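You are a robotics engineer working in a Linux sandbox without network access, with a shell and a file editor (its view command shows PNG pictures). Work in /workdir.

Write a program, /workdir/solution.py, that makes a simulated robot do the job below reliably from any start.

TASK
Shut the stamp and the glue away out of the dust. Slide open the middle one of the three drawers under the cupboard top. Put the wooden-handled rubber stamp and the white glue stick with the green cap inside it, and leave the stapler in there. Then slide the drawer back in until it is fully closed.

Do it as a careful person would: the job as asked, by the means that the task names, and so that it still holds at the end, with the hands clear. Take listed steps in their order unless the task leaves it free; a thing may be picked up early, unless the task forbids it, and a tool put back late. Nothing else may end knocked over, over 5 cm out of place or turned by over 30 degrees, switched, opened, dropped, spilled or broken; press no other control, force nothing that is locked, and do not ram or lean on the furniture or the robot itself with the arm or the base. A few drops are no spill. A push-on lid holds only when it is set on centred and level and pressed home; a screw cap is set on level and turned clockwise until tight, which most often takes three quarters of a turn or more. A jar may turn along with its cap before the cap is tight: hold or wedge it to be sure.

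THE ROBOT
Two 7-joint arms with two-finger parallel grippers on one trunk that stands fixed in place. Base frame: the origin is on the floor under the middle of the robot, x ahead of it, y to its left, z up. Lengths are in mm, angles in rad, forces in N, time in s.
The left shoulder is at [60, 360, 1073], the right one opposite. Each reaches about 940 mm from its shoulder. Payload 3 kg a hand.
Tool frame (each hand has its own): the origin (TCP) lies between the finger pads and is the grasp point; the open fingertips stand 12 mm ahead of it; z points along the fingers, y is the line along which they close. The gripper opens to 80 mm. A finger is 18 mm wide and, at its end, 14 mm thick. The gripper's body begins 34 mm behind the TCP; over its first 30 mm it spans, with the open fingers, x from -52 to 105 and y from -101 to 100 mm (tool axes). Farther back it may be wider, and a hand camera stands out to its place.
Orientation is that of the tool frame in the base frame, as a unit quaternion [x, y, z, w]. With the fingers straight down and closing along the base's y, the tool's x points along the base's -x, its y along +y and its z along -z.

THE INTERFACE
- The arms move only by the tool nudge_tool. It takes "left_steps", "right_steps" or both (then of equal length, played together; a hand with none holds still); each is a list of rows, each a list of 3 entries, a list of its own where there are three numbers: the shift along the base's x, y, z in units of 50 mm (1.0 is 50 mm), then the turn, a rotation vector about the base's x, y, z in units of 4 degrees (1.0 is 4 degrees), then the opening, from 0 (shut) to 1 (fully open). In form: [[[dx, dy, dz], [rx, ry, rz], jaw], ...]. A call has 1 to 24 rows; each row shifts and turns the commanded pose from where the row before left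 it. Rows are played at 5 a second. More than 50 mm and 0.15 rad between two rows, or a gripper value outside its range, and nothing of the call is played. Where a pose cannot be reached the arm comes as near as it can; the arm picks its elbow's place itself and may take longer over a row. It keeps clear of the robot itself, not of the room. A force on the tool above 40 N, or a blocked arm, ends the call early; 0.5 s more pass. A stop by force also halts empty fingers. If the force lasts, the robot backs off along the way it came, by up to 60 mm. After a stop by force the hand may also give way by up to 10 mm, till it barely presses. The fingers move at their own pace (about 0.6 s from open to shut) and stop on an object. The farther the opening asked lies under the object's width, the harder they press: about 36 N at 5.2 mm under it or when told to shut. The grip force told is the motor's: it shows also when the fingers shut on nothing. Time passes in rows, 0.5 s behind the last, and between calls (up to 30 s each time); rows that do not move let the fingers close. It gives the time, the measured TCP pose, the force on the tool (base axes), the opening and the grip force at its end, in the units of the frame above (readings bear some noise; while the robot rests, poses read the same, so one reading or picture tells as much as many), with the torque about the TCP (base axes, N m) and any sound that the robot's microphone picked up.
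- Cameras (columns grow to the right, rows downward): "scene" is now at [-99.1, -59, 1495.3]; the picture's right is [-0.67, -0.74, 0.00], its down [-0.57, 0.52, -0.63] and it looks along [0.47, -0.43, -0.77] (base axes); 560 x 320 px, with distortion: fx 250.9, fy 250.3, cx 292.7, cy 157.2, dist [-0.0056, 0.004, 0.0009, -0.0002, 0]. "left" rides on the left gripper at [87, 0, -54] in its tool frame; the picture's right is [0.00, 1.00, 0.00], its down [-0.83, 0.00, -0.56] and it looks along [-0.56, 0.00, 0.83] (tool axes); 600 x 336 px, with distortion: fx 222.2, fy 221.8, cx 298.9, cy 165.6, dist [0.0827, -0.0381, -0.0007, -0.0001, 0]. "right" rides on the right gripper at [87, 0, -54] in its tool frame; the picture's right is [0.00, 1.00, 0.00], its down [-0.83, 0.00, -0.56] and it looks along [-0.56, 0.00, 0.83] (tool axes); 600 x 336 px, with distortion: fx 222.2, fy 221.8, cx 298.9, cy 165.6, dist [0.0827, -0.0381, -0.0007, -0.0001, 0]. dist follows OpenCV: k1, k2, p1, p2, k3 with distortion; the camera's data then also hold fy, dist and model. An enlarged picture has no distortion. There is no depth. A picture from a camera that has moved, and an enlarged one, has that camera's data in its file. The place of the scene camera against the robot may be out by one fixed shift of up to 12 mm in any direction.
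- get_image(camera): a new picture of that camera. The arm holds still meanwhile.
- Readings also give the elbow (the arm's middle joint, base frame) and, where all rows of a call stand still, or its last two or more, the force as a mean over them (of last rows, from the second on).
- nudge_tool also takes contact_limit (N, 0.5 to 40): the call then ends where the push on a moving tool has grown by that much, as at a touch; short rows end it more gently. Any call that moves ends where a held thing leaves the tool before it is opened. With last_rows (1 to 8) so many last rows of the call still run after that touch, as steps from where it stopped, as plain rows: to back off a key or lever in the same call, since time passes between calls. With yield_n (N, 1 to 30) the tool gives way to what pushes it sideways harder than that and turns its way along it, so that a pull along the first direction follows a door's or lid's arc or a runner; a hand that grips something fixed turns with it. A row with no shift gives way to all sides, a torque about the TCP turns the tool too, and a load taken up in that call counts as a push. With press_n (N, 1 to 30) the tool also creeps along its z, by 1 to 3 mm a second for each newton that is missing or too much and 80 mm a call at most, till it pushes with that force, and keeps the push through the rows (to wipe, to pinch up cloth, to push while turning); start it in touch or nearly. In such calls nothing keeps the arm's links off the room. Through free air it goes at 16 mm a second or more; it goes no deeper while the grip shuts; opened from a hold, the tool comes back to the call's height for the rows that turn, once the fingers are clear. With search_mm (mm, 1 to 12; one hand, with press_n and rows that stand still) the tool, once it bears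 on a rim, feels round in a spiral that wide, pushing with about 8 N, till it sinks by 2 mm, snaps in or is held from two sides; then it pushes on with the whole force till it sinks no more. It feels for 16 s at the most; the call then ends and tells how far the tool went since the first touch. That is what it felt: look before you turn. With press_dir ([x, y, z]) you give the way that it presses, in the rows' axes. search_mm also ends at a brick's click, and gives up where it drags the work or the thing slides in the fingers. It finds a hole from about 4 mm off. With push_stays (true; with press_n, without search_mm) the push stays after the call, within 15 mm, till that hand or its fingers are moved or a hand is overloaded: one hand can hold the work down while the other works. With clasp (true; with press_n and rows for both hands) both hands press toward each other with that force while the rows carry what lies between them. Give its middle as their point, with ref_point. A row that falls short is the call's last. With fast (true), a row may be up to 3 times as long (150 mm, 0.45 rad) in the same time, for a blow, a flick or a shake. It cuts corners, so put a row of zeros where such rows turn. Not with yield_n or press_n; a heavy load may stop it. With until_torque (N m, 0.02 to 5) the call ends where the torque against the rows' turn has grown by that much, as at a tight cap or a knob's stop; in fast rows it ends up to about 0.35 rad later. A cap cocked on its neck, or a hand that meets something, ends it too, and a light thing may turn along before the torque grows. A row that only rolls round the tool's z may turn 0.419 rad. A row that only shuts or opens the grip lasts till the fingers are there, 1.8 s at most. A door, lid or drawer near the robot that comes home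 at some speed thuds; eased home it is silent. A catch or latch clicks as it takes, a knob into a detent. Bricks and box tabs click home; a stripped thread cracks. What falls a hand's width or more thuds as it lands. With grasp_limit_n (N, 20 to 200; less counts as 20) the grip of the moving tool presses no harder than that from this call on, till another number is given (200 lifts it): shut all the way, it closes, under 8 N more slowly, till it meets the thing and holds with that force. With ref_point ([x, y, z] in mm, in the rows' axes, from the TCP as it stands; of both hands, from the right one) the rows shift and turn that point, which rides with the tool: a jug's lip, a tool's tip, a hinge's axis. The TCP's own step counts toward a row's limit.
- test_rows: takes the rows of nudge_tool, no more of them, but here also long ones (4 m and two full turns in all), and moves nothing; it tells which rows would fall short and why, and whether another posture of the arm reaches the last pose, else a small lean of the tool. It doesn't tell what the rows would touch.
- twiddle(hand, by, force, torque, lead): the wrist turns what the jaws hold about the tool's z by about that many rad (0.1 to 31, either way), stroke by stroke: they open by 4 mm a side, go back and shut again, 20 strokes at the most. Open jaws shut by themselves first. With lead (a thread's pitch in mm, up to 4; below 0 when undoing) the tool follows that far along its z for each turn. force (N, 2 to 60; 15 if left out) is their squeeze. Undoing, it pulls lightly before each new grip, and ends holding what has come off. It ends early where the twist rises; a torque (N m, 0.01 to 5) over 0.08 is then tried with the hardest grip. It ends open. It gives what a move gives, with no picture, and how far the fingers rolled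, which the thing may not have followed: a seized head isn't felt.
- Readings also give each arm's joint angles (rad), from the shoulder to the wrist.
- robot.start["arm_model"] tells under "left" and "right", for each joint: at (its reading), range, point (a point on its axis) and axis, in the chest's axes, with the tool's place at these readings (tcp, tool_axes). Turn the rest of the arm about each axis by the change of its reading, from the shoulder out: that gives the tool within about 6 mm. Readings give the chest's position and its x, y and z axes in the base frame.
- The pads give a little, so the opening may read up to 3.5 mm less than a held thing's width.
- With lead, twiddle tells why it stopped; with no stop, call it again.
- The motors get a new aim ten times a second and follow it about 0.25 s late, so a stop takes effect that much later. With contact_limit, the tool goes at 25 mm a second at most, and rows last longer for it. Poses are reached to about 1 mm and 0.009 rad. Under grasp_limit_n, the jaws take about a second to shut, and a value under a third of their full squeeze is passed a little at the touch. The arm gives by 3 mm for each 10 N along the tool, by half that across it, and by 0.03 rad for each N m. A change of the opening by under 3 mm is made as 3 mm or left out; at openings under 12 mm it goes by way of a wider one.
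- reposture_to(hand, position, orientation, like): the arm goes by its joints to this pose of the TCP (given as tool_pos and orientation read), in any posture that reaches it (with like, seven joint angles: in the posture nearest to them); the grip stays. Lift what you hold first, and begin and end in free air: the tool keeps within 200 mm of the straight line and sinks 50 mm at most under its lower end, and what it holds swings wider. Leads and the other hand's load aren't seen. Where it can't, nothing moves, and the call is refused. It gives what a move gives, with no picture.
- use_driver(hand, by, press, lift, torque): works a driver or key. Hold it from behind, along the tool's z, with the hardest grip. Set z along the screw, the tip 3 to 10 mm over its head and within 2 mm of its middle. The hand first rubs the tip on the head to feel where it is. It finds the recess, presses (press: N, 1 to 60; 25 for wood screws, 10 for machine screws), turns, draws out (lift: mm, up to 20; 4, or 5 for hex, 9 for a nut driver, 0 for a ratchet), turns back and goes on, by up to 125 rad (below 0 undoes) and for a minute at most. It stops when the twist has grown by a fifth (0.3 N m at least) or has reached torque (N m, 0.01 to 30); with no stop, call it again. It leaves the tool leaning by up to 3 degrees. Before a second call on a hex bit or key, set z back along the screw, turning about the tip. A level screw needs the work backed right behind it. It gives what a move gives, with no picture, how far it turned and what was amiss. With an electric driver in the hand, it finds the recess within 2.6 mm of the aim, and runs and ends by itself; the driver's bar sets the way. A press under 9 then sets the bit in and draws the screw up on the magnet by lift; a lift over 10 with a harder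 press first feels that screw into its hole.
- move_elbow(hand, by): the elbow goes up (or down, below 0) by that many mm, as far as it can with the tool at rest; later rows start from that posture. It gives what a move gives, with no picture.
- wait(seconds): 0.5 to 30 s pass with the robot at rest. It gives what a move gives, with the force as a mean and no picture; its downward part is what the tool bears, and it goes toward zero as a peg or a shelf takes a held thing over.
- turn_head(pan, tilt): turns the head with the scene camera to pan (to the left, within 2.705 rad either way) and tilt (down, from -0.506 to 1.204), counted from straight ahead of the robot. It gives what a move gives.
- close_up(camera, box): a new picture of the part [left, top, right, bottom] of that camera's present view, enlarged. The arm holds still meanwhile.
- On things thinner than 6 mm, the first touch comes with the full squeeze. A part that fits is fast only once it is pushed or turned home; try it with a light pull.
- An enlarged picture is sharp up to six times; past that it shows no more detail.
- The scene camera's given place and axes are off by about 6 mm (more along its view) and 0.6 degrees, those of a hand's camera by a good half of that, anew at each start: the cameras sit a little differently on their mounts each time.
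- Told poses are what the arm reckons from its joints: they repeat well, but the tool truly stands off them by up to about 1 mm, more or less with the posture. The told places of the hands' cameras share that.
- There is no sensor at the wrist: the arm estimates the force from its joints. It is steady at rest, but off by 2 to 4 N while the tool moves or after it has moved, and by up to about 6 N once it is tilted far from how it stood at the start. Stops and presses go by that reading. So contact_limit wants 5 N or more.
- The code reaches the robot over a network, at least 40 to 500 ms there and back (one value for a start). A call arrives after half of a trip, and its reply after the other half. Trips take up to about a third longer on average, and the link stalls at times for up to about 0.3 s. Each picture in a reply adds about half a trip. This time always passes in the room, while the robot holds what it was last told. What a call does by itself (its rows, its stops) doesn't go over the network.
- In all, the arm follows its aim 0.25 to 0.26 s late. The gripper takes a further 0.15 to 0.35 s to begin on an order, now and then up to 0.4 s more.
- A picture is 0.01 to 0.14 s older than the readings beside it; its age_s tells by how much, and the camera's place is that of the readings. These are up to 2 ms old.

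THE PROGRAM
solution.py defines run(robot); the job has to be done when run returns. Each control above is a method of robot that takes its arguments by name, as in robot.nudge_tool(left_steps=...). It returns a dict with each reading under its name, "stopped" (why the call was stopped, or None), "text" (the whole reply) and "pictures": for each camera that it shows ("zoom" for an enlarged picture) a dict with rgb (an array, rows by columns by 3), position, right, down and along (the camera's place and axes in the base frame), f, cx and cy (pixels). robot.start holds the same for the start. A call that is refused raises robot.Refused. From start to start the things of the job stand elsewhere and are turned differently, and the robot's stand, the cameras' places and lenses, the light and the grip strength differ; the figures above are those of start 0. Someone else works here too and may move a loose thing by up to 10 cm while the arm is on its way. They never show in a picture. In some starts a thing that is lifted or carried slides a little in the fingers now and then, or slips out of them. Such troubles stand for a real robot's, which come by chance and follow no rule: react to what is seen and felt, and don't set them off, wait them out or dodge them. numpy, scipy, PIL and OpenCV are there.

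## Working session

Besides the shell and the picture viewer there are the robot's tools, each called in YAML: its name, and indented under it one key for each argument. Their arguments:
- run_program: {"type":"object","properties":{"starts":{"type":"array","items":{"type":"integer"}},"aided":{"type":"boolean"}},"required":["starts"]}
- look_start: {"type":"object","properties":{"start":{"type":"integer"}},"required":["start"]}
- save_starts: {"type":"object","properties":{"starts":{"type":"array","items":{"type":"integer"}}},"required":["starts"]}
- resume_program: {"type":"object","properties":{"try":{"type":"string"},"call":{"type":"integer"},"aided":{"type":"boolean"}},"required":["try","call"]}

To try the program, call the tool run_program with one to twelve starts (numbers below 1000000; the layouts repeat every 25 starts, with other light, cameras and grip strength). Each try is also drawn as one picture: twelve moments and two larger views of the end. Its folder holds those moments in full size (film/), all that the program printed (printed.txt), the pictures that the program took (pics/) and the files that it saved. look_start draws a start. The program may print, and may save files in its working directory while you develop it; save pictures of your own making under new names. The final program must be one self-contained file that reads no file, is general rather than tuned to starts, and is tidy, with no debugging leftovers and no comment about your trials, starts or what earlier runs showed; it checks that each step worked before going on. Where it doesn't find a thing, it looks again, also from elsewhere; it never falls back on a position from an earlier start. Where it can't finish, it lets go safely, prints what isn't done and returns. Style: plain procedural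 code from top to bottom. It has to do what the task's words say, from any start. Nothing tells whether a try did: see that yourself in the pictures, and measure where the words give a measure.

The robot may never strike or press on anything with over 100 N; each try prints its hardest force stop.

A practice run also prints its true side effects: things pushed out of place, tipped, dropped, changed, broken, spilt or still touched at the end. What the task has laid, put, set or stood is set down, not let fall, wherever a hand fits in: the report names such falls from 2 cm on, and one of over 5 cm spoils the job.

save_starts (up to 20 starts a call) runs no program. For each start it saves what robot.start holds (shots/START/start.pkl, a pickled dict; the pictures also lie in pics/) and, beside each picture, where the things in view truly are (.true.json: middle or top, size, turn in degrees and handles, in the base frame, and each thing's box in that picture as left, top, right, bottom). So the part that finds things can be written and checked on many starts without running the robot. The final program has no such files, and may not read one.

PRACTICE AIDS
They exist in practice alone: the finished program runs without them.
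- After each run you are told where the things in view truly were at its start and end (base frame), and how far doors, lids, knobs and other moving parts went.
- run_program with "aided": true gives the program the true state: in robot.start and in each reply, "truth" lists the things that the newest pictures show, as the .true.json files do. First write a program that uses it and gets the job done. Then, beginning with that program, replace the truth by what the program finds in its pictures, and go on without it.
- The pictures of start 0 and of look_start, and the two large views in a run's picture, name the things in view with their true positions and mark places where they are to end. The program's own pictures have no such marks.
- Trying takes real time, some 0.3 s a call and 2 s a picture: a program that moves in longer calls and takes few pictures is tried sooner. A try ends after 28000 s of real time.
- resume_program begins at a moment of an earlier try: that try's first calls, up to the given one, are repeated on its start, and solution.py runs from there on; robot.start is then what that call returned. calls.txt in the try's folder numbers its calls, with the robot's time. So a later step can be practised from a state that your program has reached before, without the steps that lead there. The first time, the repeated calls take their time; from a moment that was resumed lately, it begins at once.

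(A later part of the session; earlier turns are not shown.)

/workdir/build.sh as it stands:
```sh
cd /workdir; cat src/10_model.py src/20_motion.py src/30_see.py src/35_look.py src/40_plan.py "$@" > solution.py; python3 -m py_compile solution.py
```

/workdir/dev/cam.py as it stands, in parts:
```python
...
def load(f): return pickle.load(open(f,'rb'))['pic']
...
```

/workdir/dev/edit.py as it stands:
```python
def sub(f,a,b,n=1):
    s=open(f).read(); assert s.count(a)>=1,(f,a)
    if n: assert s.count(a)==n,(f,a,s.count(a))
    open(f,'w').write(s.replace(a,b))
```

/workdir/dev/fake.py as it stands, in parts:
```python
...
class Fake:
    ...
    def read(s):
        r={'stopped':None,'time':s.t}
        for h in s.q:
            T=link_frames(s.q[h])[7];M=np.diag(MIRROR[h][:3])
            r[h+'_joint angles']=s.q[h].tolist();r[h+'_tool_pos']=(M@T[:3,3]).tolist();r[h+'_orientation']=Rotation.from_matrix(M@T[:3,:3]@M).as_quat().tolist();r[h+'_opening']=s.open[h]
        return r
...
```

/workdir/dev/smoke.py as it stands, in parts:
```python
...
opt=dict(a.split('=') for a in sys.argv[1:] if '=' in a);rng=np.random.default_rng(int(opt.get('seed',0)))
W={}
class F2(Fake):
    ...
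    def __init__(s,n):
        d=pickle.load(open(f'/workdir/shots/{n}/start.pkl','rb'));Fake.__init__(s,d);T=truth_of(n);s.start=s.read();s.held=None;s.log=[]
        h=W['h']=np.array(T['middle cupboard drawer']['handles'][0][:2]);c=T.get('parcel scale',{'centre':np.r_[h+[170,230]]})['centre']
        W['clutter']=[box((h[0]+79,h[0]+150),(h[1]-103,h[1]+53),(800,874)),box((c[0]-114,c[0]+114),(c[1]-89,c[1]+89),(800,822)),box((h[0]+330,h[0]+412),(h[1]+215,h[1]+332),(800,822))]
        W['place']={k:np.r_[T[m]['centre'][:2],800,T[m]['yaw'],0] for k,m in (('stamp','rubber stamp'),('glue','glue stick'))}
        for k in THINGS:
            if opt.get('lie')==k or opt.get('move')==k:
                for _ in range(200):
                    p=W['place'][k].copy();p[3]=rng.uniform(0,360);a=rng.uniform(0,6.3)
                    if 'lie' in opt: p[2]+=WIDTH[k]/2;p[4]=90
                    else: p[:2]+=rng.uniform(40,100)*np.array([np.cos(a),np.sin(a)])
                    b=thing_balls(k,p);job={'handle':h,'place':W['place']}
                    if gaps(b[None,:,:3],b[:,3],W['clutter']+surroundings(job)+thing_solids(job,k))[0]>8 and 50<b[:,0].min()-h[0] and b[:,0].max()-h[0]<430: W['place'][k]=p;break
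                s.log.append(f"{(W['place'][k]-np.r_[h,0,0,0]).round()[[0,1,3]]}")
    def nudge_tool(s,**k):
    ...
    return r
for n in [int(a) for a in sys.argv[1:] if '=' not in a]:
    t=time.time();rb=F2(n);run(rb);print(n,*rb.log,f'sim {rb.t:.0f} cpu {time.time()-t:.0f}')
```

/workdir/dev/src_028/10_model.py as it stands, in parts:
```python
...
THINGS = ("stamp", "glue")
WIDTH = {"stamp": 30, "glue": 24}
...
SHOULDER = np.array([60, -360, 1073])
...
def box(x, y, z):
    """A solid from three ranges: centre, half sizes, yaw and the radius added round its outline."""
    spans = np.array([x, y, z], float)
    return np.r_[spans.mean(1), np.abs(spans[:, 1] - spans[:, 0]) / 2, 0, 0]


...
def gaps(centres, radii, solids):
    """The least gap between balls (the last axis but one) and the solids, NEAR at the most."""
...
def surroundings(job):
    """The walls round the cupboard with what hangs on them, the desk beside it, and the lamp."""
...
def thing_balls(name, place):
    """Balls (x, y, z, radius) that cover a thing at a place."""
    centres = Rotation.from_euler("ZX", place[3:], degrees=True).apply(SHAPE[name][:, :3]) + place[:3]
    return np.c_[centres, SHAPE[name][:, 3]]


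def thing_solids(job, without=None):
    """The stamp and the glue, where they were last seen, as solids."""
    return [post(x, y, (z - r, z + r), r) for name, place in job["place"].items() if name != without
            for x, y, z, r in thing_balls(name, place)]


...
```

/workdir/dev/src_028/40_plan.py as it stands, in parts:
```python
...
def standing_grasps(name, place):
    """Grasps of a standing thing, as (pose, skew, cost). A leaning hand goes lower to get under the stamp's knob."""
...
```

run_program:
  starts: [82,83,84,85,86,87,88,89,90,91,92,93]
  aided: true

```text
start 82: the program ran to its end; ended at 305 s after 131 calls; force stops 0; side effects: none; picture: runs/028_start82/film.png
truly, at the start (base frame, mm): middle cupboard drawer middle [761.0, -145.0, 685.0], slid to 0.0 (shut 0.0, open 290.0); rubber stamp middle [823.0, -128.0, 839.0], turned -168.0 degrees; glue stick middle [894.0, -108.0, 848.0], turned -149.0 degrees; parcel scale middle [706.0, 80.0, 809.0], turned -90.0 degrees; parcel scale tare button middle [620.0, 25.0, 819.0], slid to -0.0 (shut 0.0, open 2.0); desk lamp middle [831.0, -400.0, 1028.0], turned -90.0 degrees; tape dispenser middle [690.0, -170.0, 836.0], turned -90.0 degrees; owl pouch middle [777.0, 386.0, 759.0], its own corners [[664.0, 468.0, 762.0], [659.0, 322.0, 766.0], [699.0, 297.0, 761.0], [964.0, 381.0, 762.0]], 98% lying open; ink pad middle [950.0, 130.0, 807.0], turned -90.0 degrees; left cupboard drawer middle [759.0, 89.0, 685.0], slid to 0.0 (shut 0.0, open 290.0); right cupboard drawer middle [759.0, -379.0, 685.0], slid to 0.0 (shut 0.0, open 290.0)
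truly, at the end (base frame, mm): middle cupboard drawer middle [761.0, -145.0, 685.0], slid to 0.0 (shut 0.0, open 290.0); rubber stamp middle [755.0, -90.0, 688.0], turned -32.0 degrees; glue stick middle [770.0, -205.0, 697.0], turned 152.0 degrees; tape dispenser middle [690.0, -170.0, 836.0], turned -90.0 degrees; parcel scale tare button middle [620.0, 25.0, 819.0], slid to -0.0 (shut 0.0, open 2.0)
truly, parts that move: middle cupboard drawer slides from 0 (shut) to 290 (open) mm: 0 at the start, 0 to 278.3 on the way, 0 at the end; parcel scale tare button slides from 0 (shut) to 2 (open) mm: -0 at the start, -0 to -0 on the way, -0 at the end; left cupboard drawer slides from 0 (shut) to 290 (open) mm: 0 at the start, 0 to 0 on the way, 0 at the end; right cupboard drawer slides from 0 (shut) to 290 (open) mm: 0 at the start, 0 to 0 on the way, 0 at the end; left cupboard door turns from 0 (shut) to 90 (open) degrees: 0 at the start, 0 to 0 on the way, 0 at the end; right cupboard door turns from 0 (shut) to 90 (open) degrees: 0 at the start, 0 to 0 on the way, 0 at the end; stapler arm turns from 0 (shut) to 9 (open) degrees: -0 at the start, -0 to -0 on the way, -0 at the end; desk lamp switch slides from 0 (shut) to 2 (open) mm: -0 at the start, -0 to -0 on the way, -0 at the end
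S in-1; G in-0; shut True 0.7 t 301

start 83: the program ran to its end; ended at 310 s after 126 calls; force stops 0; side effects: none; picture: runs/028_start83/film.png
truly, at the start (base frame, mm): middle cupboard drawer middle [711.0, -145.0, 685.0], slid to 0.0 (shut 0.0, open 290.0); rubber stamp middle [737.0, -93.0, 839.0], turned -39.0 degrees; glue stick middle [838.0, -144.0, 848.0], turned -140.0 degrees; parcel scale tare button middle [643.0, 25.0, 819.0], slid to -0.0 (shut 0.0, open 2.0); parcel scale middle [729.0, 80.0, 809.0], turned -90.0 degrees; tape dispenser middle [640.0, -170.0, 836.0], turned -90.0 degrees; left cupboard drawer middle [709.0, 89.0, 685.0], slid to 0.0 (shut 0.0, open 290.0); ink pad middle [900.0, 130.0, 807.0], turned -90.0 degrees; desk lamp middle [781.0, -400.0, 1028.0], turned -90.0 degrees; owl pouch middle [727.0, 386.0, 759.0], its own corners [[614.0, 468.0, 762.0], [609.0, 322.0, 766.0], [649.0, 297.0, 761.0], [914.0, 381.0, 762.0]], 98% lying open
truly, at the end (base frame, mm): middle cupboard drawer middle [711.0, -145.0, 685.0], slid to -0.0 (shut 0.0, open 290.0); rubber stamp middle [705.0, -202.0, 688.0], turned 21.0 degrees; glue stick middle [705.0, -86.0, 697.0], turned -139.0 degrees; tape dispenser middle [640.0, -170.0, 836.0], turned -90.0 degrees; parcel scale tare button middle [643.0, 25.0, 819.0], slid to -0.0 (shut 0.0, open 2.0)
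truly, parts that move: middle cupboard drawer slides from 0 (shut) to 290 (open) mm: 0 at the start, 0 to 279.2 on the way, -0 at the end; parcel scale tare button slides from 0 (shut) to 2 (open) mm: -0 at the start, -0 to -0 on the way, -0 at the end; left cupboard drawer slides from 0 (shut) to 290 (open) mm: 0 at the start, 0 to 0 on the way, 0 at the end; right cupboard drawer slides from 0 (shut) to 290 (open) mm: 0 at the start, 0 to 0 on the way, 0 at the end; left cupboard door turns from 0 (shut) to 90 (open) degrees: 0 at the start, 0 to 0 on the way, 0 at the end; right cupboard door turns from 0 (shut) to 90 (open) degrees: 0 at the start, 0 to 0 on the way, 0 at the end; stapler arm turns from 0 (shut) to 9 (open) degrees: -0 at the start, -0 to -0 on the way, -0 at the end; desk lamp switch slides from 0 (shut) to 2 (open) mm: -0 at the start, -0 to -0 on the way, -0 at the end
S in-1; G in+0; shut True 0.5 t 306

start 84: the program ran to its end; ended at 297 s after 127 calls; force stops 0; side effects: none; picture: runs/028_start84/film.png
truly, at the start (base frame, mm): middle cupboard drawer middle [711.0, -195.0, 685.0], slid to 0.0 (shut 0.0, open 290.0); rubber stamp middle [585.0, -27.0, 839.0], turned -124.0 degrees; glue stick middle [825.0, -84.0, 848.0], turned -40.0 degrees; parcel scale middle [690.0, 107.0, 809.0], turned -90.0 degrees; parcel scale tare button middle [604.0, 52.0, 819.0], slid to -0.0 (shut 0.0, open 2.0); ink pad middle [900.0, 80.0, 807.0], turned -90.0 degrees; tape dispenser middle [640.0, -220.0, 836.0], turned -90.0 degrees; owl pouch middle [727.0, 336.0, 759.0], its own corners [[614.0, 418.0, 762.0], [609.0, 272.0, 766.0], [649.0, 247.0, 761.0], [914.0, 331.0, 762.0]], 98% lying open; left cupboard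 drawer middle [709.0, 39.0, 685.0], slid to 0.0 (shut 0.0, open 290.0); desk lamp middle [781.0, -450.0, 1028.0], turned -90.0 degrees
truly, at the end (base frame, mm): middle cupboard drawer middle [711.0, -195.0, 685.0], slid to 0.0 (shut 0.0, open 290.0); rubber stamp middle [707.0, -253.0, 688.0], turned -170.0 degrees; glue stick middle [707.0, -135.0, 697.0], turned -40.0 degrees; tape dispenser middle [640.0, -220.0, 836.0], turned -90.0 degrees; parcel scale tare button middle [604.0, 52.0, 819.0], slid to -0.0 (shut 0.0, open 2.0)
truly, parts that move: middle cupboard drawer slides from 0 (shut) to 290 (open) mm: 0 at the start, 0 to 280.5 on the way, 0 at the end; parcel scale tare button slides from 0 (shut) to 2 (open) mm: -0 at the start, -0 to -0 on the way, -0 at the end; left cupboard drawer slides from 0 (shut) to 290 (open) mm: 0 at the start, 0 to 0 on the way, 0 at the end; right cupboard drawer slides from 0 (shut) to 290 (open) mm: 0 at the start, 0 to 0 on the way, 0 at the end; left cupboard door turns from 0 (shut) to 90 (open) degrees: 0 at the start, 0 to 0 on the way, 0 at the end; right cupboard door turns from 0 (shut) to 90 (open) degrees: 0 at the start, 0 to 0 on the way, 0 at the end; stapler arm turns from 0 (shut) to 9 (open) degrees: -0 at the start, -0 to -0 on the way, -0 at the end; desk lamp switch slides from 0 (shut) to 2 (open) mm: -0 at the start, -0 to -0 on the way, -0 at the end
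S in-0; G in+0; shut True 0.2 t 293

start 85: the program ran to its end; ended at 291 s after 130 calls; force stops 0; side effects: none; picture: runs/028_start85/film.png
truly, at the start (base frame, mm): middle cupboard drawer middle [761.0, -245.0, 685.0], slid to 0.0 (shut 0.0, open 290.0); rubber stamp middle [861.0, -271.0, 839.0], turned -28.0 degrees; glue stick middle [925.0, -215.0, 848.0], turned -81.0 degrees; tape dispenser middle [690.0, -270.0, 836.0], turned -90.0 degrees; parcel scale tare button middle [654.0, -114.0, 819.0], slid to -0.0 (shut 0.0, open 2.0); parcel scale middle [740.0, -59.0, 809.0], turned -90.0 degrees
truly, at the end (base frame, mm): middle cupboard drawer middle [761.0, -245.0, 685.0], slid to 0.0 (shut 0.0, open 290.0); glue stick middle [770.0, -185.0, 697.0], turned 9.0 degrees; parcel scale tare button middle [654.0, -114.0, 819.0], slid to -0.0 (shut 0.0, open 2.0); tape dispenser middle [690.0, -270.0, 836.0], turned -90.0 degrees; parcel scale middle [740.0, -59.0, 809.0], turned -90.0 degrees
truly, parts that move: middle cupboard drawer slides from 0 (shut) to 290 (open) mm: 0 at the start, 0 to 279.7 on the way, 0 at the end; parcel scale tare button slides from 0 (shut) to 2 (open) mm: -0 at the start, -0 to -0 on the way, -0 at the end; right cupboard drawer slides from 0 (shut) to 290 (open) mm: 0 at the start, 0 to 0 on the way, 0 at the end; left cupboard drawer slides from 0 (shut) to 290 (open) mm: 0 at the start, 0 to 0 on the way, 0 at the end; left cupboard door turns from 0 (shut) to 90 (open) degrees: 0 at the start, 0 to 0 on the way, 0 at the end; right cupboard door turns from 0 (shut) to 90 (open) degrees: 0 at the start, 0 to 0 on the way, 0 at the end; stapler arm turns from 0 (shut) to 9 (open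) degrees: -0 at the start, -0 to -0 on the way, -0 at the end; desk lamp switch slides from 0 (shut) to 2 (open) mm: -0 at the start, -0 to -0 on the way, -0 at the end
S in-0; G in+0;   SOUND 272.1 ['drive', 'slide_by_handle', 'shut_drawer'] ['heard: thud']
shut True 0.5 t 287

start 86: the program ran to its end; ended at 290 s after 128 calls; force stops 0; side effects: none; picture: runs/028_start86/film.png
truly, at the start (base frame, mm): middle cupboard drawer middle [711.0, -195.0, 685.0], slid to 0.0 (shut 0.0, open 290.0); rubber stamp middle [806.0, -167.0, 839.0], turned 80.0 degrees; glue stick middle [777.0, -282.0, 848.0], turned -53.0 degrees; parcel scale tare button middle [650.0, -25.0, 819.0], slid to -0.0 (shut 0.0, open 2.0); tape dispenser middle [640.0, -220.0, 836.0], turned -90.0 degrees; parcel scale middle [736.0, 30.0, 809.0], turned -90.0 degrees
truly, at the end (base frame, mm): middle cupboard drawer middle [711.0, -195.0, 685.0], slid to 0.1 (shut 0.0, open 290.0); rubber stamp middle [701.0, -136.0, 688.0], turned -160.0 degrees; glue stick middle [704.0, -254.0, 697.0], turned -38.0 degrees; tape dispenser middle [640.0, -220.0, 836.0], turned -90.0 degrees; parcel scale tare button middle [650.0, -25.0, 819.0], slid to -0.0 (shut 0.0, open 2.0)
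truly, parts that move: middle cupboard drawer slides from 0 (shut) to 290 (open) mm: 0 at the start, 0 to 277.1 on the way, 0.1 at the end; parcel scale tare button slides from 0 (shut) to 2 (open) mm: -0 at the start, -0 to -0 on the way, -0 at the end; left cupboard drawer slides from 0 (shut) to 290 (open) mm: 0 at the start, 0 to 0 on the way, 0 at the end; right cupboard drawer slides from 0 (shut) to 290 (open) mm: 0 at the start, 0 to 0 on the way, 0 at the end; left cupboard door turns from 0 (shut) to 90 (open) degrees: 0 at the start, 0 to 0 on the way, 0 at the end; right cupboard door turns from 0 (shut) to 90 (open) degrees: 0 at the start, 0 to 0 on the way, 0 at the end; stapler arm turns from 0 (shut) to 9 (open) degrees: -0 at the start, -0 to -0 on the way, -0 at the end; desk lamp switch slides from 0 (shut) to 2 (open) mm: -0 at the start, -0 to -0 on the way, -0 at the end
G in+0; S in-1; shut True 0.2 t 286

start 87: the program ran to its end; ended at 361 s after 150 calls; force stops 0; side effects: none; picture: runs/028_start87/film.png
truly, at the start (base frame, mm): middle cupboard drawer middle [711.0, -295.0, 685.0], slid to 0.0 (shut 0.0, open 290.0); rubber stamp middle [936.0, -251.0, 839.0], turned 68.0 degrees; glue stick middle [719.0, -262.0, 848.0], turned 68.0 degrees; parcel scale tare button middle [552.0, -125.0, 819.0], slid to -0.0 (shut 0.0, open 2.0); parcel scale middle [638.0, -70.0, 809.0], turned -90.0 degrees; tape dispenser middle [640.0, -320.0, 836.0], turned -90.0 degrees; left cupboard drawer middle [709.0, -61.0, 685.0], slid to 0.0 (shut 0.0, open 290.0)
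truly, at the end (base frame, mm): middle cupboard drawer middle [711.0, -295.0, 685.0], slid to 0.1 (shut 0.0, open 290.0); rubber stamp middle [702.0, -236.0, 688.0], turned 23.0 degrees; glue stick middle [702.0, -354.0, 697.0], turned 143.0 degrees; parcel scale tare button middle [552.0, -125.0, 819.0], slid to -0.0 (shut 0.0, open 2.0); tape dispenser middle [640.0, -320.0, 836.0], turned -90.0 degrees; parcel scale middle [638.0, -70.0, 809.0], turned -90.0 degrees
truly, parts that move: middle cupboard drawer slides from 0 (shut) to 290 (open) mm: 0 at the start, 0 to 275.3 on the way, 0.1 at the end; parcel scale tare button slides from 0 (shut) to 2 (open) mm: -0 at the start, -0 to -0 on the way, -0 at the end; left cupboard drawer slides from 0 (shut) to 290 (open) mm: 0 at the start, 0 to 0 on the way, 0 at the end; right cupboard drawer slides from 0 (shut) to 290 (open) mm: 0 at the start, 0 to 0 on the way, 0 at the end; left cupboard door turns from 0 (shut) to 90 (open) degrees: 0 at the start, 0 to 0 on the way, 0 at the end; right cupboard door turns from 0 (shut) to 90 (open) degrees: 0 at the start, 0 to 0 on the way, 0 at the end; stapler arm turns from 0 (shut) to 9 (open) degrees: -0 at the start, -0 to -0 on the way, -0 at the end; desk lamp switch slides from 0 (shut) to 2 (open) mm: -0 at the start, -0 to -0 on the way, -0 at the end
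G in+1; S rest+0; S in-0;   SOUND 340.0 ['drive', 'slide_by_handle', 'shut_drawer'] ['heard: thud']
shut True 0.4 t 357

start 88: the program ran to its end; ended at 280 s after 126 calls; force stops 0; side effects: none; picture: runs/028_start88/film.png
truly, at the start (base frame, mm): middle cupboard drawer middle [711.0, -245.0, 685.0], slid to 0.0 (shut 0.0, open 290.0); rubber stamp middle [753.0, -172.0, 839.0], turned 144.0 degrees; glue stick middle [678.0, -143.0, 848.0], turned -59.0 degrees; parcel scale tare button middle [604.0, -12.0, 819.0], slid to -0.0 (shut 0.0, open 2.0); parcel scale middle [690.0, 43.0, 809.0], turned -90.0 degrees; tape dispenser middle [640.0, -270.0, 836.0], turned -90.0 degrees; desk lamp middle [781.0, -500.0, 1028.0], turned -90.0 degrees
truly, at the end (base frame, mm): middle cupboard drawer middle [711.0, -245.0, 685.0], slid to 0.0 (shut 0.0, open 290.0); rubber stamp middle [704.0, -186.0, 688.0], turned 24.0 degrees; glue stick middle [704.0, -301.0, 697.0], turned -74.0 degrees; tape dispenser middle [640.0, -270.0, 836.0], turned -90.0 degrees; parcel scale tare button middle [604.0, -12.0, 819.0], slid to -0.0 (shut 0.0, open 2.0); parcel scale middle [690.0, 43.0, 809.0], turned -90.0 degrees
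truly, parts that move: middle cupboard drawer slides from 0 (shut) to 290 (open) mm: 0 at the start, 0 to 275.9 on the way, 0 at the end; parcel scale tare button slides from 0 (shut) to 2 (open) mm: -0 at the start, -0 to -0 on the way, -0 at the end; left cupboard drawer slides from 0 (shut) to 290 (open) mm: 0 at the start, 0 to 0 on the way, 0 at the end; right cupboard drawer slides from 0 (shut) to 290 (open) mm: 0 at the start, 0 to 0 on the way, 0 at the end; left cupboard door turns from 0 (shut) to 90 (open) degrees: 0 at the start, 0 to 0 on the way, 0 at the end; right cupboard door turns from 0 (shut) to 90 (open) degrees: 0 at the start, 0 to 0 on the way, 0 at the end; stapler arm turns from 0 (shut) to 9 (open) degrees: -0 at the start, -0 to -0 on the way, -0 at the end; desk lamp switch slides from 0 (shut) to 2 (open) mm: -0 at the start, -0 to -0 on the way, -0 at the end
G in-1; S in-0;   SOUND 261.4 ['drive', 'slide_by_handle', 'shut_drawer'] ['heard: thud']
shut True 0.6 t 277

start 89: the program ran to its end; ended at 313 s after 127 calls; force stops 0; side effects: none; picture: runs/028_start89/film.png
truly, at the start (base frame, mm): middle cupboard drawer middle [711.0, -295.0, 685.0], slid to 0.0 (shut 0.0, open 290.0); rubber stamp middle [812.0, -311.0, 839.0], turned -11.0 degrees; glue stick middle [864.0, -417.0, 848.0], turned 90.0 degrees; parcel scale tare button middle [575.0, -125.0, 819.0], slid to -0.0 (shut 0.0, open 2.0); parcel scale middle [661.0, -70.0, 809.0], turned -90.0 degrees; tape dispenser middle [640.0, -320.0, 836.0], turned -90.0 degrees
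truly, at the end (base frame, mm): middle cupboard drawer middle [711.0, -295.0, 685.0], slid to 0.0 (shut 0.0, open 290.0); rubber stamp middle [703.0, -239.0, 688.0], turned -10.0 degrees; glue stick middle [706.0, -355.0, 697.0], turned 59.0 degrees; parcel scale tare button middle [575.0, -125.0, 819.0], slid to -0.0 (shut 0.0, open 2.0); tape dispenser middle [640.0, -320.0, 836.0], turned -90.0 degrees; parcel scale middle [661.0, -70.0, 809.0], turned -90.0 degrees
truly, parts that move: middle cupboard drawer slides from 0 (shut) to 290 (open) mm: 0 at the start, 0 to 278.5 on the way, 0 at the end; parcel scale tare button slides from 0 (shut) to 2 (open) mm: -0 at the start, -0 to -0 on the way, -0 at the end; right cupboard drawer slides from 0 (shut) to 290 (open) mm: 0 at the start, 0 to 0 on the way, 0 at the end; left cupboard drawer slides from 0 (shut) to 290 (open) mm: 0 at the start, 0 to 0 on the way, 0 at the end; left cupboard door turns from 0 (shut) to 90 (open) degrees: 0 at the start, 0 to 0 on the way, 0 at the end; right cupboard door turns from 0 (shut) to 90 (open) degrees: 0 at the start, 0 to 0 on the way, 0 at the end; stapler arm turns from 0 (shut) to 9 (open) degrees: -0 at the start, -0 to -0 on the way, -0 at the end; desk lamp switch slides from 0 (shut) to 2 (open) mm: -0 at the start, -0 to -0 on the way, -0 at the end
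S in-1; G in+1; shut True 0.4 t 309

start 90: the program ran to its end; ended at 226 s after 100 calls; force stops 0; side effects: none; picture: runs/028_start90/film.png
truly, at the start (base frame, mm): middle cupboard drawer middle [861.0, -245.0, 685.0], slid to 0.0 (shut 0.0, open 290.0); rubber stamp middle [902.0, -256.0, 839.0], turned -72.0 degrees; glue stick middle [768.0, -153.0, 848.0], turned -109.0 degrees; tape dispenser middle [790.0, -270.0, 836.0], turned -90.0 degrees
truly, at the end (base frame, mm): middle cupboard drawer middle [861.0, -245.0, 685.0], slid to -0.0 (shut 0.0, open 290.0); rubber stamp middle [854.0, -304.0, 688.0], turned -148.0 degrees; glue stick middle [853.0, -188.0, 697.0], turned -124.0 degrees; tape dispenser middle [790.0, -270.0, 836.0], turned -90.0 degrees; parcel scale tare button middle [754.0, -12.0, 819.0], slid to -0.0 (shut 0.0, open 2.0)
truly, parts that move: middle cupboard drawer slides from 0 (shut) to 290 (open) mm: 0 at the start, 0 to 276.8 on the way, -0 at the end; parcel scale tare button slides from 0 (shut) to 2 (open) mm: -0 at the start, -0 to -0 on the way, -0 at the end; right cupboard drawer slides from 0 (shut) to 290 (open) mm: 0 at the start, 0 to 0 on the way, 0 at the end; left cupboard drawer slides from 0 (shut) to 290 (open) mm: 0 at the start, 0 to 0 on the way, 0 at the end; left cupboard door turns from 0 (shut) to 90 (open) degrees: 0 at the start, 0 to 0 on the way, 0 at the end; right cupboard door turns from 0 (shut) to 90 (open) degrees: 0 at the start, 0 to 0 on the way, 0 at the end; stapler arm turns from 0 (shut) to 9 (open) degrees: -0 at the start, -0 to -0 on the way, -0 at the end; desk lamp switch slides from 0 (shut) to 2 (open) mm: -0 at the start, -0 to -0 on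 the way, -0 at the end
G in+0; S in+0;   SOUND 207.7 ['drive', 'slide_by_handle', 'shut_drawer'] ['heard: thud']
shut True 0.4 t 221

start 91: the program ran to its end; ended at 331 s after 131 calls; force stops 0; side effects: none; picture: runs/028_start91/film.png
truly, at the start (base frame, mm): middle cupboard drawer middle [811.0, -195.0, 685.0], slid to 0.0 (shut 0.0, open 290.0); rubber stamp middle [834.0, -73.0, 839.0], turned 157.0 degrees; glue stick middle [705.0, -88.0, 848.0], turned -178.0 degrees; parcel scale tare button middle [704.0, 38.0, 819.0], slid to -0.0 (shut 0.0, open 2.0); parcel scale middle [790.0, 93.0, 809.0], turned -90.0 degrees; tape dispenser middle [740.0, -220.0, 836.0], turned -90.0 degrees; owl pouch middle [827.0, 336.0, 759.0], its own corners [[714.0, 418.0, 762.0], [709.0, 272.0, 766.0], [749.0, 247.0, 761.0], [1014.0, 331.0, 762.0]], 98% lying open
truly, at the end (base frame, mm): middle cupboard drawer middle [811.0, -195.0, 685.0], slid to 0.1 (shut 0.0, open 290.0); rubber stamp middle [804.0, -141.0, 688.0], turned -144.0 degrees; glue stick middle [805.0, -253.0, 697.0], turned -178.0 degrees; tape dispenser middle [740.0, -220.0, 836.0], turned -90.0 degrees; parcel scale tare button middle [704.0, 38.0, 819.0], slid to -0.0 (shut 0.0, open 2.0)
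truly, parts that move: middle cupboard drawer slides from 0 (shut) to 290 (open) mm: 0 at the start, 0 to 278.3 on the way, 0.1 at the end; parcel scale tare button slides from 0 (shut) to 2 (open) mm: -0 at the start, -0 to -0 on the way, -0 at the end; right cupboard drawer slides from 0 (shut) to 290 (open) mm: 0 at the start, 0 to 0 on the way, 0 at the end; left cupboard drawer slides from 0 (shut) to 290 (open) mm: 0 at the start, 0 to 0 on the way, 0 at the end; left cupboard door turns from 0 (shut) to 90 (open) degrees: 0 at the start, 0 to 0 on the way, 0 at the end; right cupboard door turns from 0 (shut) to 90 (open) degrees: 0 at the start, 0 to 0 on the way, 0 at the end; stapler arm turns from 0 (shut) to 9 (open) degrees: -0 at the start, -0 to -0 on the way, -0 at the end; desk lamp switch slides from 0 (shut) to 2 (open) mm: -0 at the start, -0 to -0 on the way, -0 at the end
G in-0; S in-2; shut True 0.6 t 326

start 92: the program ran to its end; ended at 366 s after 155 calls; force stops 0; side effects: none; picture: runs/028_start92/film.png
truly, at the start (base frame, mm): middle cupboard drawer middle [761.0, -245.0, 685.0], slid to 0.0 (shut 0.0, open 290.0); rubber stamp middle [918.0, -75.0, 839.0], turned 140.0 degrees; glue stick middle [772.0, -370.0, 848.0], turned -95.0 degrees; parcel scale tare button middle [654.0, -122.0, 819.0], slid to -0.0 (shut 0.0, open 2.0); parcel scale middle [740.0, -67.0, 809.0], turned -90.0 degrees; tape dispenser middle [690.0, -270.0, 836.0], turned -90.0 degrees; left cupboard drawer middle [759.0, -12.0, 685.0], slid to 0.0 (shut 0.0, open 290.0); owl pouch middle [777.0, 286.0, 759.0], its own corners [[664.0, 368.0, 762.0], [659.0, 222.0, 766.0], [699.0, 197.0, 761.0], [964.0, 281.0, 762.0]],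 98% lying open; ink pad middle [950.0, 30.0, 807.0], turned -90.0 degrees
truly, at the end (base frame, mm): middle cupboard drawer middle [761.0, -245.0, 685.0], slid to 0.0 (shut 0.0, open 290.0); rubber stamp middle [755.0, -303.0, 688.0], turned 154.0 degrees; glue stick middle [754.0, -189.0, 697.0], turned 55.0 degrees; parcel scale tare button middle [654.0, -122.0, 819.0], slid to -0.0 (shut 0.0, open 2.0); tape dispenser middle [690.0, -270.0, 836.0], turned -90.0 degrees; parcel scale middle [740.0, -67.0, 809.0], turned -90.0 degrees
truly, parts that move: middle cupboard drawer slides from 0 (shut) to 290 (open) mm: 0 at the start, 0 to 277.8 on the way, 0 at the end; parcel scale tare button slides from 0 (shut) to 2 (open) mm: -0 at the start, -0 to -0 on the way, -0 at the end; left cupboard drawer slides from 0 (shut) to 290 (open) mm: 0 at the start, 0 to 0 on the way, 0 at the end; right cupboard drawer slides from 0 (shut) to 290 (open) mm: 0 at the start, 0 to 0 on the way, 0 at the end; left cupboard door turns from 0 (shut) to 90 (open) degrees: 0 at the start, 0 to 0 on the way, 0 at the end; right cupboard door turns from 0 (shut) to 90 (open) degrees: 0 at the start, 0 to 0 on the way, 0 at the end; stapler arm turns from 0 (shut) to 9 (open) degrees: -0 at the start, -0 to -0 on the way, -0 at the end; desk lamp switch slides from 0 (shut) to 2 (open) mm: -0 at the start, -0 to -0 on the way, -0 at the end
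G in-0; S rest+0; S in+1; shut True 0.4 t 362

start 93: the program ran to its end; ended at 335 s after 131 calls; force stops 0; side effects: none; picture: runs/028_start93/film.png
truly, at the start (base frame, mm): middle cupboard drawer middle [761.0, -195.0, 685.0], slid to 0.0 (shut 0.0, open 290.0); rubber stamp middle [865.0, -109.0, 839.0], turned -93.0 degrees; glue stick middle [771.0, -228.0, 848.0], turned 78.0 degrees; parcel scale tare button middle [695.0, -25.0, 819.0], slid to -0.0 (shut 0.0, open 2.0); tape dispenser middle [690.0, -220.0, 836.0], turned -90.0 degrees; parcel scale middle [781.0, 30.0, 809.0], turned -90.0 degrees
truly, at the end (base frame, mm): middle cupboard drawer middle [761.0, -195.0, 685.0], slid to 0.1 (shut 0.0, open 290.0); rubber stamp middle [752.0, -138.0, 688.0], turned 27.0 degrees; tape dispenser middle [690.0, -220.0, 836.0], turned -90.0 degrees; parcel scale tare button middle [695.0, -25.0, 819.0], slid to -0.0 (shut 0.0, open 2.0)
truly, parts that move: middle cupboard drawer slides from 0 (shut) to 290 (open) mm: 0 at the start, 0 to 276.3 on the way, 0.1 at the end; parcel scale tare button slides from 0 (shut) to 2 (open) mm: -0 at the start, -0 to -0 on the way, -0 at the end; right cupboard drawer slides from 0 (shut) to 290 (open) mm: 0 at the start, 0 to 0 on the way, 0 at the end; left cupboard drawer slides from 0 (shut) to 290 (open) mm: 0 at the start, 0 to 0 on the way, 0 at the end; left cupboard door turns from 0 (shut) to 90 (open) degrees: 0 at the start, 0 to 0 on the way, 0 at the end; right cupboard door turns from 0 (shut) to 90 (open) degrees: 0 at the start, 0 to 0 on the way, 0 at the end; stapler arm turns from 0 (shut) to 9 (open) degrees: -0 at the start, -0 to -0 on the way, -0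 at the end; desk lamp switch slides from 0 (shut) to 2 (open) mm: -0 at the start, -0 to -0 on the way, -0 at the end
G in+1; S in-2; shut True 0.4 t 330
```

```bash
cd /workdir && tail -14 runs/028_start90/calls.txt | tr '\n' ';'; grep " mv " runs/028_start90/log.txt | tail -12 | head -7 | cut -c1-125; for r in runs/028_start*; do echo -n "$(grep -c thud $r/printed.txt) "; grep "'drive', 'slide_by_handle', 'shut_drawer'\|'drive', 'slide', 'slide_by_handle'" $r/log.txt | tail -2 | awk '{printf "%s %s %s F %s %s %s | ",$1,$6,$8,$10,$11,$12}'; echo; done
```

```text
87 188.2 s nudge_tool;88 190.2 s nudge_tool;89 192.2 s nudge_tool;90 197.7 s nudge_tool;91 202.0 s nudge_tool;92 207.7 s nudge_tool;93 209.6 s nudge_tool;94 210.9 s nudge_tool;95 216.6 s nudge_tool;96 218.6 s nudge_tool;97 221.2 s nudge_tool;98 221.4 s get_image;99 224.3 s nudge_tool;100 225.4 s reposture_to;190 mv ['drive', 'slide_by_handle', 'shut_drawer'] [398.8, -246.8, 703.8] F [-2.2, 3.3, 2.7] open 29.8 q [0.733, 0.733, 0.042
192 mv ['set_fingers', 'slide_by_handle', 'shut_drawer'] [400.0, -246.8, 705.8] F [0.8, 1.1, 10.6] open 9.9 q [0.735, 0.73, 0
198 mv ['drive', 'slide', 'slide_by_handle'] [562.2, -246.9, 705.7] F [-6.2, 2.6, 9.3] open 9.9 q [0.583, 0.803, -0.087, 2.22
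202 mv ['drive', 'slide', 'slide_by_handle'] [667.2, -246.4, 705.3] F [-6.4, 3.9, 8.4] open 9.9 q [0.492, 0.916, -0.119, 1.92
208 mv ['drive', 'slide_by_handle', 'shut_drawer'] [676.5, -246.7, 705.2] F [-4.0, 1.2, 5.6] open 9.9 q [0.483, 0.929, -0.12,
210 mv ['set_fingers', 'slide_by_handle', 'shut_drawer'] [676.8, -246.7, 703.7] F [-1.8, 2.3, 2.4] open 29.8 q [0.48, 0.93, -
211 mv ['drive', 'go', 'slide_by_handle'] [652.8, -232.1, 714.6] F [-1.8, 0.4, 1.4] open 29.8 q [0.515, 0.876, -0.105, 1.972,
0 286 [581.0, 704.3] F [-6.6, 0.1, 5.2] | 288 [580.9, 704.3] F [-2.3, 1.5, 0.9] | 
0 289 [530.2, 704.5] F [-5.1, -0.2, 3.8] | 292 [530.7, 704.5] F [-1.7, -0.2, 0.0] | 
0 277 [528.6, 704.3] F [-4.7, 4.5, 1.7] | 280 [530.4, 704.4] F [-2.6, 3.6, 0.0] | 
1 272 [579.6, 704.9] F [-4.5, -0.6, 3.6] | 275 [580.5, 705.0] F [-2.5, -1.1, 3.4] | 
0 271 [530.4, 704.8] F [-6.0, 1.0, 5.6] | 274 [530.6, 704.7] F [0.7, 0.3, 2.7] | 
1 340 [530.7, 705.0] F [-8.0, 0.2, 6.8] | 343 [530.6, 705.0] F [0.6, -0.2, 4.6] | 
1 261 [531.3, 703.8] F [-6.3, 5.3, 3.3] | 264 [531.3, 703.8] F [-0.2, 5.6, 1.5] | 
0 292 [530.4, 704.8] F [-4.8, 0.7, 2.1] | 296 [532.6, 704.8] F [-1.3, 0.4, 1.0] | 
1 202 [667.2, 705.3] F [-6.4, 3.9, 8.4] | 208 [676.5, 705.2] F [-4.0, 1.2, 5.6] | 
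0 310 [630.8, 704.6] F [-6.1, 1.4, 1.2] | 312 [631.5, 704.7] F [-3.1, 1.9, 0.5] | 
0 347 [581.5, 704.6] F [-4.5, -1.6, 4.6] | 349 [581.5, 704.6] F [-1.0, 0.6, 1.0] | 
0 314 [581.4, 704.4] F [-10.6, -4.1, 9.7] | 316 [581.3, 704.4] F [-2.7, -2.0, 3.0] | 
```

```bash
cd /workdir && cat > solution.py <<'E'
import numpy as np
def slid(r):
    t=r.get('truth'); t=t['things'] if isinstance(t,dict) else t
    for a in t or []:
        if a['name']=='middle cupboard drawer' and 'centre' in a: return {k:v for k,v in a.items() if k not in('name','box','size','handles','yaw','tilt')}
def run(robot):
    print(robot.start['right_tool_pos'],slid(robot.start))
    for i in range(14):
        r=robot.nudge_tool(right_steps=[[[0.01,0,0],[0,0,0],0]]*2,contact_limit=10)
        print(r['right_tool_pos'][0],r['right_ft_force'][0],slid(r),'THUD' if 'heard' in r['text'] else '',bool(r['stopped']))
        if r['stopped']: break
E
```

```text
(no output)
```

resume_program:
  try: "028_start90"
  call: 91
  aided: true

```text
start 90: the program ran to its end; ended at 217 s after 14 calls; force stops 0; side effects: cupboard drawer2 is still touched; picture: runs/029_start90/film.png
truly, at the start (base frame, mm): middle cupboard drawer middle [861.0, -245.0, 685.0], slid to 0.0 (shut 0.0, open 290.0); rubber stamp middle [902.0, -256.0, 839.0], turned -72.0 degrees; glue stick middle [768.0, -153.0, 848.0], turned -109.0 degrees; tape dispenser middle [790.0, -270.0, 836.0], turned -90.0 degrees
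truly, at the end (base frame, mm): middle cupboard drawer middle [861.0, -245.0, 685.0], slid to -0.0 (shut 0.0, open 290.0); rubber stamp middle [854.0, -304.0, 688.0], turned -148.0 degrees; glue stick middle [853.0, -188.0, 697.0], turned -124.0 degrees; tape dispenser middle [790.0, -270.0, 836.0], turned -90.0 degrees; parcel scale tare button middle [754.0, -12.0, 819.0], slid to -0.0 (shut 0.0, open 2.0); right cupboard drawer middle [859.0, -479.0, 685.0], slid to 0.0 (shut 0.0, open 290.0); left cupboard drawer middle [859.0, -11.0, 685.0], slid to 0.0 (shut 0.0, open 290.0); parcel scale middle [840.0, 43.0, 809.0], turned -90.0 degrees; right cupboard door middle [720.0, -427.0, 346.0], turned to 0.0 degrees (shut 0.0, open 90.0); left cupboard door middle [720.0, -63.0, 346.0], turned to 0.0 degrees (shut 0.0, open 90.0); desk lamp cord middle [1095.0, -293.0, 837.0]; desk lamp middle [931.0, -500.0, 1028.0], turned -90.0 degrees
truly, parts that move: middle cupboard drawer slides from 0 (shut) to 290 (open) mm: 0 at the start, 0 to 276.8 on the way, -0 at the end; parcel scale tare button slides from 0 (shut) to 2 (open) mm: -0 at the start, -0 to -0 on the way, -0 at the end; right cupboard drawer slides from 0 (shut) to 290 (open) mm: 0 at the start, 0 to 0 on the way, 0 at the end; left cupboard drawer slides from 0 (shut) to 290 (open) mm: 0 at the start, 0 to 0 on the way, 0 at the end; left cupboard door turns from 0 (shut) to 90 (open) degrees: 0 at the start, 0 to 0 on the way, 0 at the end; right cupboard door turns from 0 (shut) to 90 (open) degrees: 0 at the start, 0 to 0 on the way, 0 at the end
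[667.2, -246.6, 705.4] {'centre': [852.0, -245.0, 685.0], 'moves': 'slides', 'axis': [-1.0, 0.0, 0.0], 'now': 9.4, 'shut_open': [0.0, 290.0]}
668.3 -5.8 {'centre': [853.0, -245.0, 685.0], 'moves': 'slides', 'axis': [-1.0, 0.0, 0.0], 'now': 8.0, 'shut_open': [0.0, 290.0]}  False
670.1 -6.2 {'centre': [855.0, -245.0, 685.0], 'moves': 'slides', 'axis': [-1.0, 0.0, 0.0], 'now': 6.5, 'shut_open': [0.0, 290.0]}  False
670.2 -6.1 {'centre': [855.0, -245.0, 685.0], 'moves': 'slides', 'axis': [-1.0, 0.0, 0.0], 'now': 6.3, 'shut_open': [0.0, 290.0]}  False
671.4 -5.0 {'centre': [856.0, -245.0, 685.0], 'moves': 'slides', 'axis': [-1.0, 0.0, 0.0], 'now': 5.0, 'shut_open': [0.0, 290.0]}  False
672.8 -5.6 {'centre': [857.0, -245.0, 685.0], 'moves': 'slides', 'axis': [-1.0, 0.0, 0.0], 'now': 3.9, 'shut_open': [0.0, 290.0]}  False
673.8 -7.7 {'centre': [858.0, -245.0, 685.0], 'moves': 'slides', 'axis': [-1.0, 0.0, 0.0], 'now': 2.6, 'shut_open': [0.0, 290.0]}  False
673.9 -7.6 {'centre': [859.0, -245.0, 685.0], 'moves': 'slides', 'axis': [-1.0, 0.0, 0.0], 'now': 2.6, 'shut_open': [0.0, 290.0]}  False
675.2 -7.0 {'centre': [860.0, -245.0, 685.0], 'moves': 'slides', 'axis': [-1.0, 0.0, 0.0], 'now': 1.2, 'shut_open': [0.0, 290.0]}  False
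676.6 -6.0 {'centre': [861.0, -245.0, 685.0], 'moves': 'slides', 'axis': [-1.0, 0.0, 0.0], 'now': -0.0, 'shut_open': [0.0, 290.0]}  False
676.6 -10.0 {'centre': [861.0, -245.0, 685.0], 'moves': 'slides', 'axis': [-1.0, 0.0, 0.0], 'now': -0.0, 'shut_open': [0.0, 290.0]}  False
676.6 -12.5 {'centre': [861.0, -245.0, 685.0], 'moves': 'slides', 'axis': [-1.0, 0.0, 0.0], 'now': -0.0, 'shut_open': [0.0, 290.0]}  False
676.6 -15.2 {'centre': [861.0, -245.0, 685.0], 'moves': 'slides', 'axis': [-1.0, 0.0, 0.0], 'now': -0.0, 'shut_open': [0.0, 290.0]}  False
676.6 -17.8 {'centre': [861.0, -245.0, 685.0], 'moves': 'slides', 'axis': [-1.0, 0.0, 0.0], 'now': -0.0, 'shut_open': [0.0, 290.0]}  False
676.6 -20.5 {'centre': [861.0, -245.0, 685.0], 'moves': 'slides', 'axis': [-1.0, 0.0, 0.0], 'now': -0.0, 'shut_open': [0.0, 290.0]}  False
```

```bash
cd /workdir && sh build.sh && python3 - <<'E'
exec(open('dev/edit.py').read())
sub('dev/smoke.py',"        for k in THINGS:\n            if opt.get('lie')==k","""        if 'random' in opt:
            h[:]=rng.choice([529,579,629,679],p=[.45,.3,.15,.1]),rng.choice([-295,-245,-195,-145]);c=np.r_[h+[rng.uniform(105,205),rng.uniform(175,305)]];W['place']={}
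            W['clutter']=[box((h[0]+79,h[0]+150),(h[1]-103,h[1]+53),(800,874)),box((c[0]-114,c[0]+114),(c[1]-89,c[1]+89),(800,822)),box((h[0]+330,h[0]+412),(h[1]+215,h[1]+332),(800,822))]
            for k in THINGS:
                while True:
                    p=np.r_[h+[rng.uniform(52,415),rng.uniform(-135,190)],800,rng.uniform(0,360),0];b=thing_balls(k,p);job={'handle':h,'place':W['place']}
                    if gaps(b[None,:,:3],b[:,3],W['clutter']+surroundings(job))[0]>14 and gaps(b[None,:,:3],b[:,3],thing_solids(job))[0]>28 and np.linalg.norm(p[:2]-SHOULDER[:2])<910: W['place'][k]=p;break
            s.log.append(f"{h} "+' '.join(f"{(W['place'][k]-np.r_[h,0,0,0]).round()[[0,1,3]]}" for k in THINGS))
        for k in THINGS:
            if opt.get('lie')==k""")
E
(OMP_NUM_THREADS=1 timeout 560 python3 dev/smoke.py random=1 seed=21 $(seq 100 119) $(seq 125 144) $(seq 0 9)  > dev/s1.txt 2>&1 &  OMP_NUM_THREADS=1 timeout 560 python3 dev/smoke.py random=1 seed=22 $(seq 100 119) $(seq 125 144) $(seq 10 19) > dev/s2.txt 2>&1; wait); cat dev/s1.txt dev/s2.txt | grep -c sim; cat dev/s1.txt dev/s2.txt | grep -c top/; cat dev/s1.txt dev/s2.txt | grep -A1 -E "Not done|Stopped|Error|NOWAY" | cut -c1-170
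```

```text
100
27
Not done: the glue was not seen in the drawer.
105 [ 679. -145.] [ 181. -110.   63.] [258.  19. 247.] x s>in/0 x g>top/0 x g>top/0 x g>top/0 x g>top/0 x g>top/0 x g>top/0 x g>top/0 x g>top/0 x g>top/0 x g>top/0 x g>to
--
Not done: the stamp was not seen in the drawer.
Not done: the glue was not seen in the drawer.
112 [ 629. -195.] [327. -49. 192.] [ 339. -122.  106.] sim 119 cpu 3
--
100 [ 529. -195.] [ 356. -118.  200.] [ 273. -119.  172.] g>in/0 NOWAY[-88.  58. 935.  75.   0.  20.] s>in/0 sim 170 cpu 8
101 [ 529. -295.] [ 205. -101.  133.] [384.  -8.  67.] s>in/0 g>in/0 sim 175 cpu 7
--
Not done: the stamp was not seen in the drawer.
133 [ 679. -145.] [251. -17. 301.] [222. 119. 104.] x g>in/0 x s>top/0 x s>top/0 x s>top/0 x s>top/0 x s>top/0 x s>top/0 x s>top/0 x s>top/0 x s>top/0 x s>top/0 x s>top/0
--
Not done: the stamp was not seen in the drawer.
17 [ 579. -195.] [387. -85. 180.] [317. 183. 128.] g>in/0 sim 152 cpu 4
```

```bash
cd /workdir && python3 - <<'E'
exec(open('dev/edit.py').read())
sub('dev/smoke.py',"        for k in THINGS:\n            if opt.get('lie')==k","""        if 'at' in opt:
            v=np.array(opt['at'].split(','),float);h[:]=v[:2];c=h+[170,240]
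            W['clutter']=[box((h[0]+79,h[0]+150),(h[1]-103,h[1]+53),(800,874)),box((c[0]-114,c[0]+114),(c[1]-89,c[1]+89),(800,822)),box((h[0]+330,h[0]+412),(h[1]+215,h[1]+332),(800,822))]
            W['place']={k:np.r_[h+w[:2],800,w[2],0] for k,w in zip(THINGS,(v[2:5],v[5:8]))}
        for k in THINGS:
            if opt.get('lie')==k""")
sub('dev/smoke.py',"for n in [int(a) for a in sys.argv[1:] if '=' not in a]:","""if 'say' in opt:
    _plan_move=plan_move;_reachable=reachable
    def plan_move(job,n):
        r=_plan_move(job,n);o=np.r_[job['handle'],0,0,0,0];print('plan',n,job['pulled'],None if r is None else ((r[0][0]-o).round(),(r[0][-1]-o).round(),len(r[0])));pickle.dump({k:v for k,v in job.items() if k!='robot'},open(f'/workdir/dev/job_{n}.pkl','wb'));return r
    def reachable(job,n,g,o):
        r=_reachable(job,n,g,o);print('  reachable',len(g),len(r));return r
for n in [int(a) for a in sys.argv[1:] if '=' not in a]:""")
E
OMP_NUM_THREADS=1 python3 dev/smoke.py say=1 at=679,-145,251,-17,301,222,119,104 133 | head -12 | cut -c1-170;  OMP_NUM_THREADS=1 python3 dev/smoke.py say=1 at=629,-195,327,-49,192,339,-122,106 112 | head -12| cut -c1-170;  OMP_NUM_THREADS=1 python3 dev/smoke.py say=1 at=579,-195,387,-85,180,317,183,128 17 | head -12| cut -c1-170
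```

```text
  reachable 897 28
plan glue 278.0 (array([222., 119., 876., 180.,   0., -45.]), array([-88., -58., 725., 105.,   0., -45.]), 4)
  reachable 598 7
plan stamp 278.0 (array([251., -17., 845., 180.,   0., -38.]), array([ 218., -140.,  845.,  120.,    0.,  -38.]), 4)
  reachable 598 6
plan stamp 278.0 (array([ 218., -140.,  845.,  120.,    0.,  -38.]), array([ 218., -140.,  845.,  120.,    0.,  -38.]), 4)
  reachable 598 6
plan stamp 278.0 (array([ 218., -140.,  845.,  120.,    0.,  -38.]), array([ 218., -140.,  845.,  120.,    0.,  -38.]), 4)
  reachable 598 6
plan stamp 278.0 (array([ 218., -140.,  845.,  120.,    0.,  -38.]), array([ 218., -140.,  845.,  120.,    0.,  -38.]), 4)
  reachable 598 6
plan stamp 278.0 (array([ 218., -140.,  845.,  120.,    0.,  -38.]), array([ 218., -140.,  845.,  120.,    0.,  -38.]), 4)
  reachable 598 0
  reachable 598 0
plan stamp 278.0 None
  reachable 897 0
  reachable 897 0
plan glue 278.0 None
Not done: the stamp was not seen in the drawer.
Not done: the glue was not seen in the drawer.
112 sim 119 cpu 3
  reachable 897 25
plan glue 278.0 (array([317., 183., 868.,  45.,   0.,  45.]), array([-101.,  -58.,  717.,  -90.,    0.,   45.]), 4)
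  reachable 598 0
  reachable 598 0
plan stamp 278.0 None
Not done: the stamp was not seen in the drawer.
17 g>in/0 sim 152 cpu 4
```

```bash
cd /workdir && cat > dev/p15.py <<'E'
exec(open('/workdir/dev/pl.py').read())
job=pickle.load(open('/workdir/dev/job_stamp.pkl','rb'))
for a in sys.argv[1:]: exec(a)
for h in ((529,-295),(579,-195),(629,-195),(579,-145),(679,-245)):
    h=np.array(h,float);job['handle']=h;job['stapler']=None;c=h+[170,240]
    job['clutter']=[box((h[0]+79,h[0]+150),(h[1]-103,h[1]+53),(800,874)),box((c[0]-114,c[0]+114),(c[1]-89,c[1]+89),(800,822))]
    out=[]
    for name in THINGS:
        for y in (-120,-50,30,130):
            best=0
            for dist in range(885,935,5):
                dy=h[1]+y+360;job['place']={name:np.array([60+np.sqrt(dist**2-dy**2),h[1]+y,800,0,0])}
                if not len(reachable(job,name,standing_grasps(name,job['place'][name]),WIDTH[name]+22)): break
                best=dist
            out.append(best)
    print(h,out,flush=True)
E
OMP_NUM_THREADS=1 python3 dev/p15.py; grep -h " mv " runs/02[3-8]*/log.txt | grep -o "q \[[^]]*\]" | tr -d 'q[],' | awk '{print $4}' | sort -n | head -3;  python3 -c "
import pickle;d=pickle.load(open('shots/0/start.pkl','rb'));m=d['arm_model']['right'];print([j['range'] for j in m['joints']] if 'joints' in m else m)" | cut -c1-400
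```

```text
[ 529. -295.] [905, 890, 895, 905, 915, 890, 895, 915]
[ 579. -195.] [885, 900, 905, 905, 895, 910, 915, 915]
[ 629. -195.] [885, 900, 905, 905, 895, 910, 915, 915]
[ 579. -145.] [0, 900, 905, 905, 895, 910, 915, 910]
[ 679. -245.] [895, 905, 905, 905, 910, 915, 910, 915]
0.703
0.71
0.71
{'at': [-0.45955, -0.52936, 0.03735, 2.72324, 0.02374, 0.94771, -0.4407], 'range': [[-2.86234, 2.86234], [-1.72788, 1.72788], [-2.86234, 2.86234], [0.10472, 3.03687], [-2.86234, 2.86234], [-0.57596, 3.12414], [-3.64774, 2.07694]], 'point': [[60.0, -360.0, 0.0], [60.0, -360.0, 0.0], [-83.0, -289.2, 272.8], [-17.9, -318.0, 314.4], [308.5, -469.9, 157.2], [308.5, -469.9, 157.2], [388.1, -507.4, 50.2]
```

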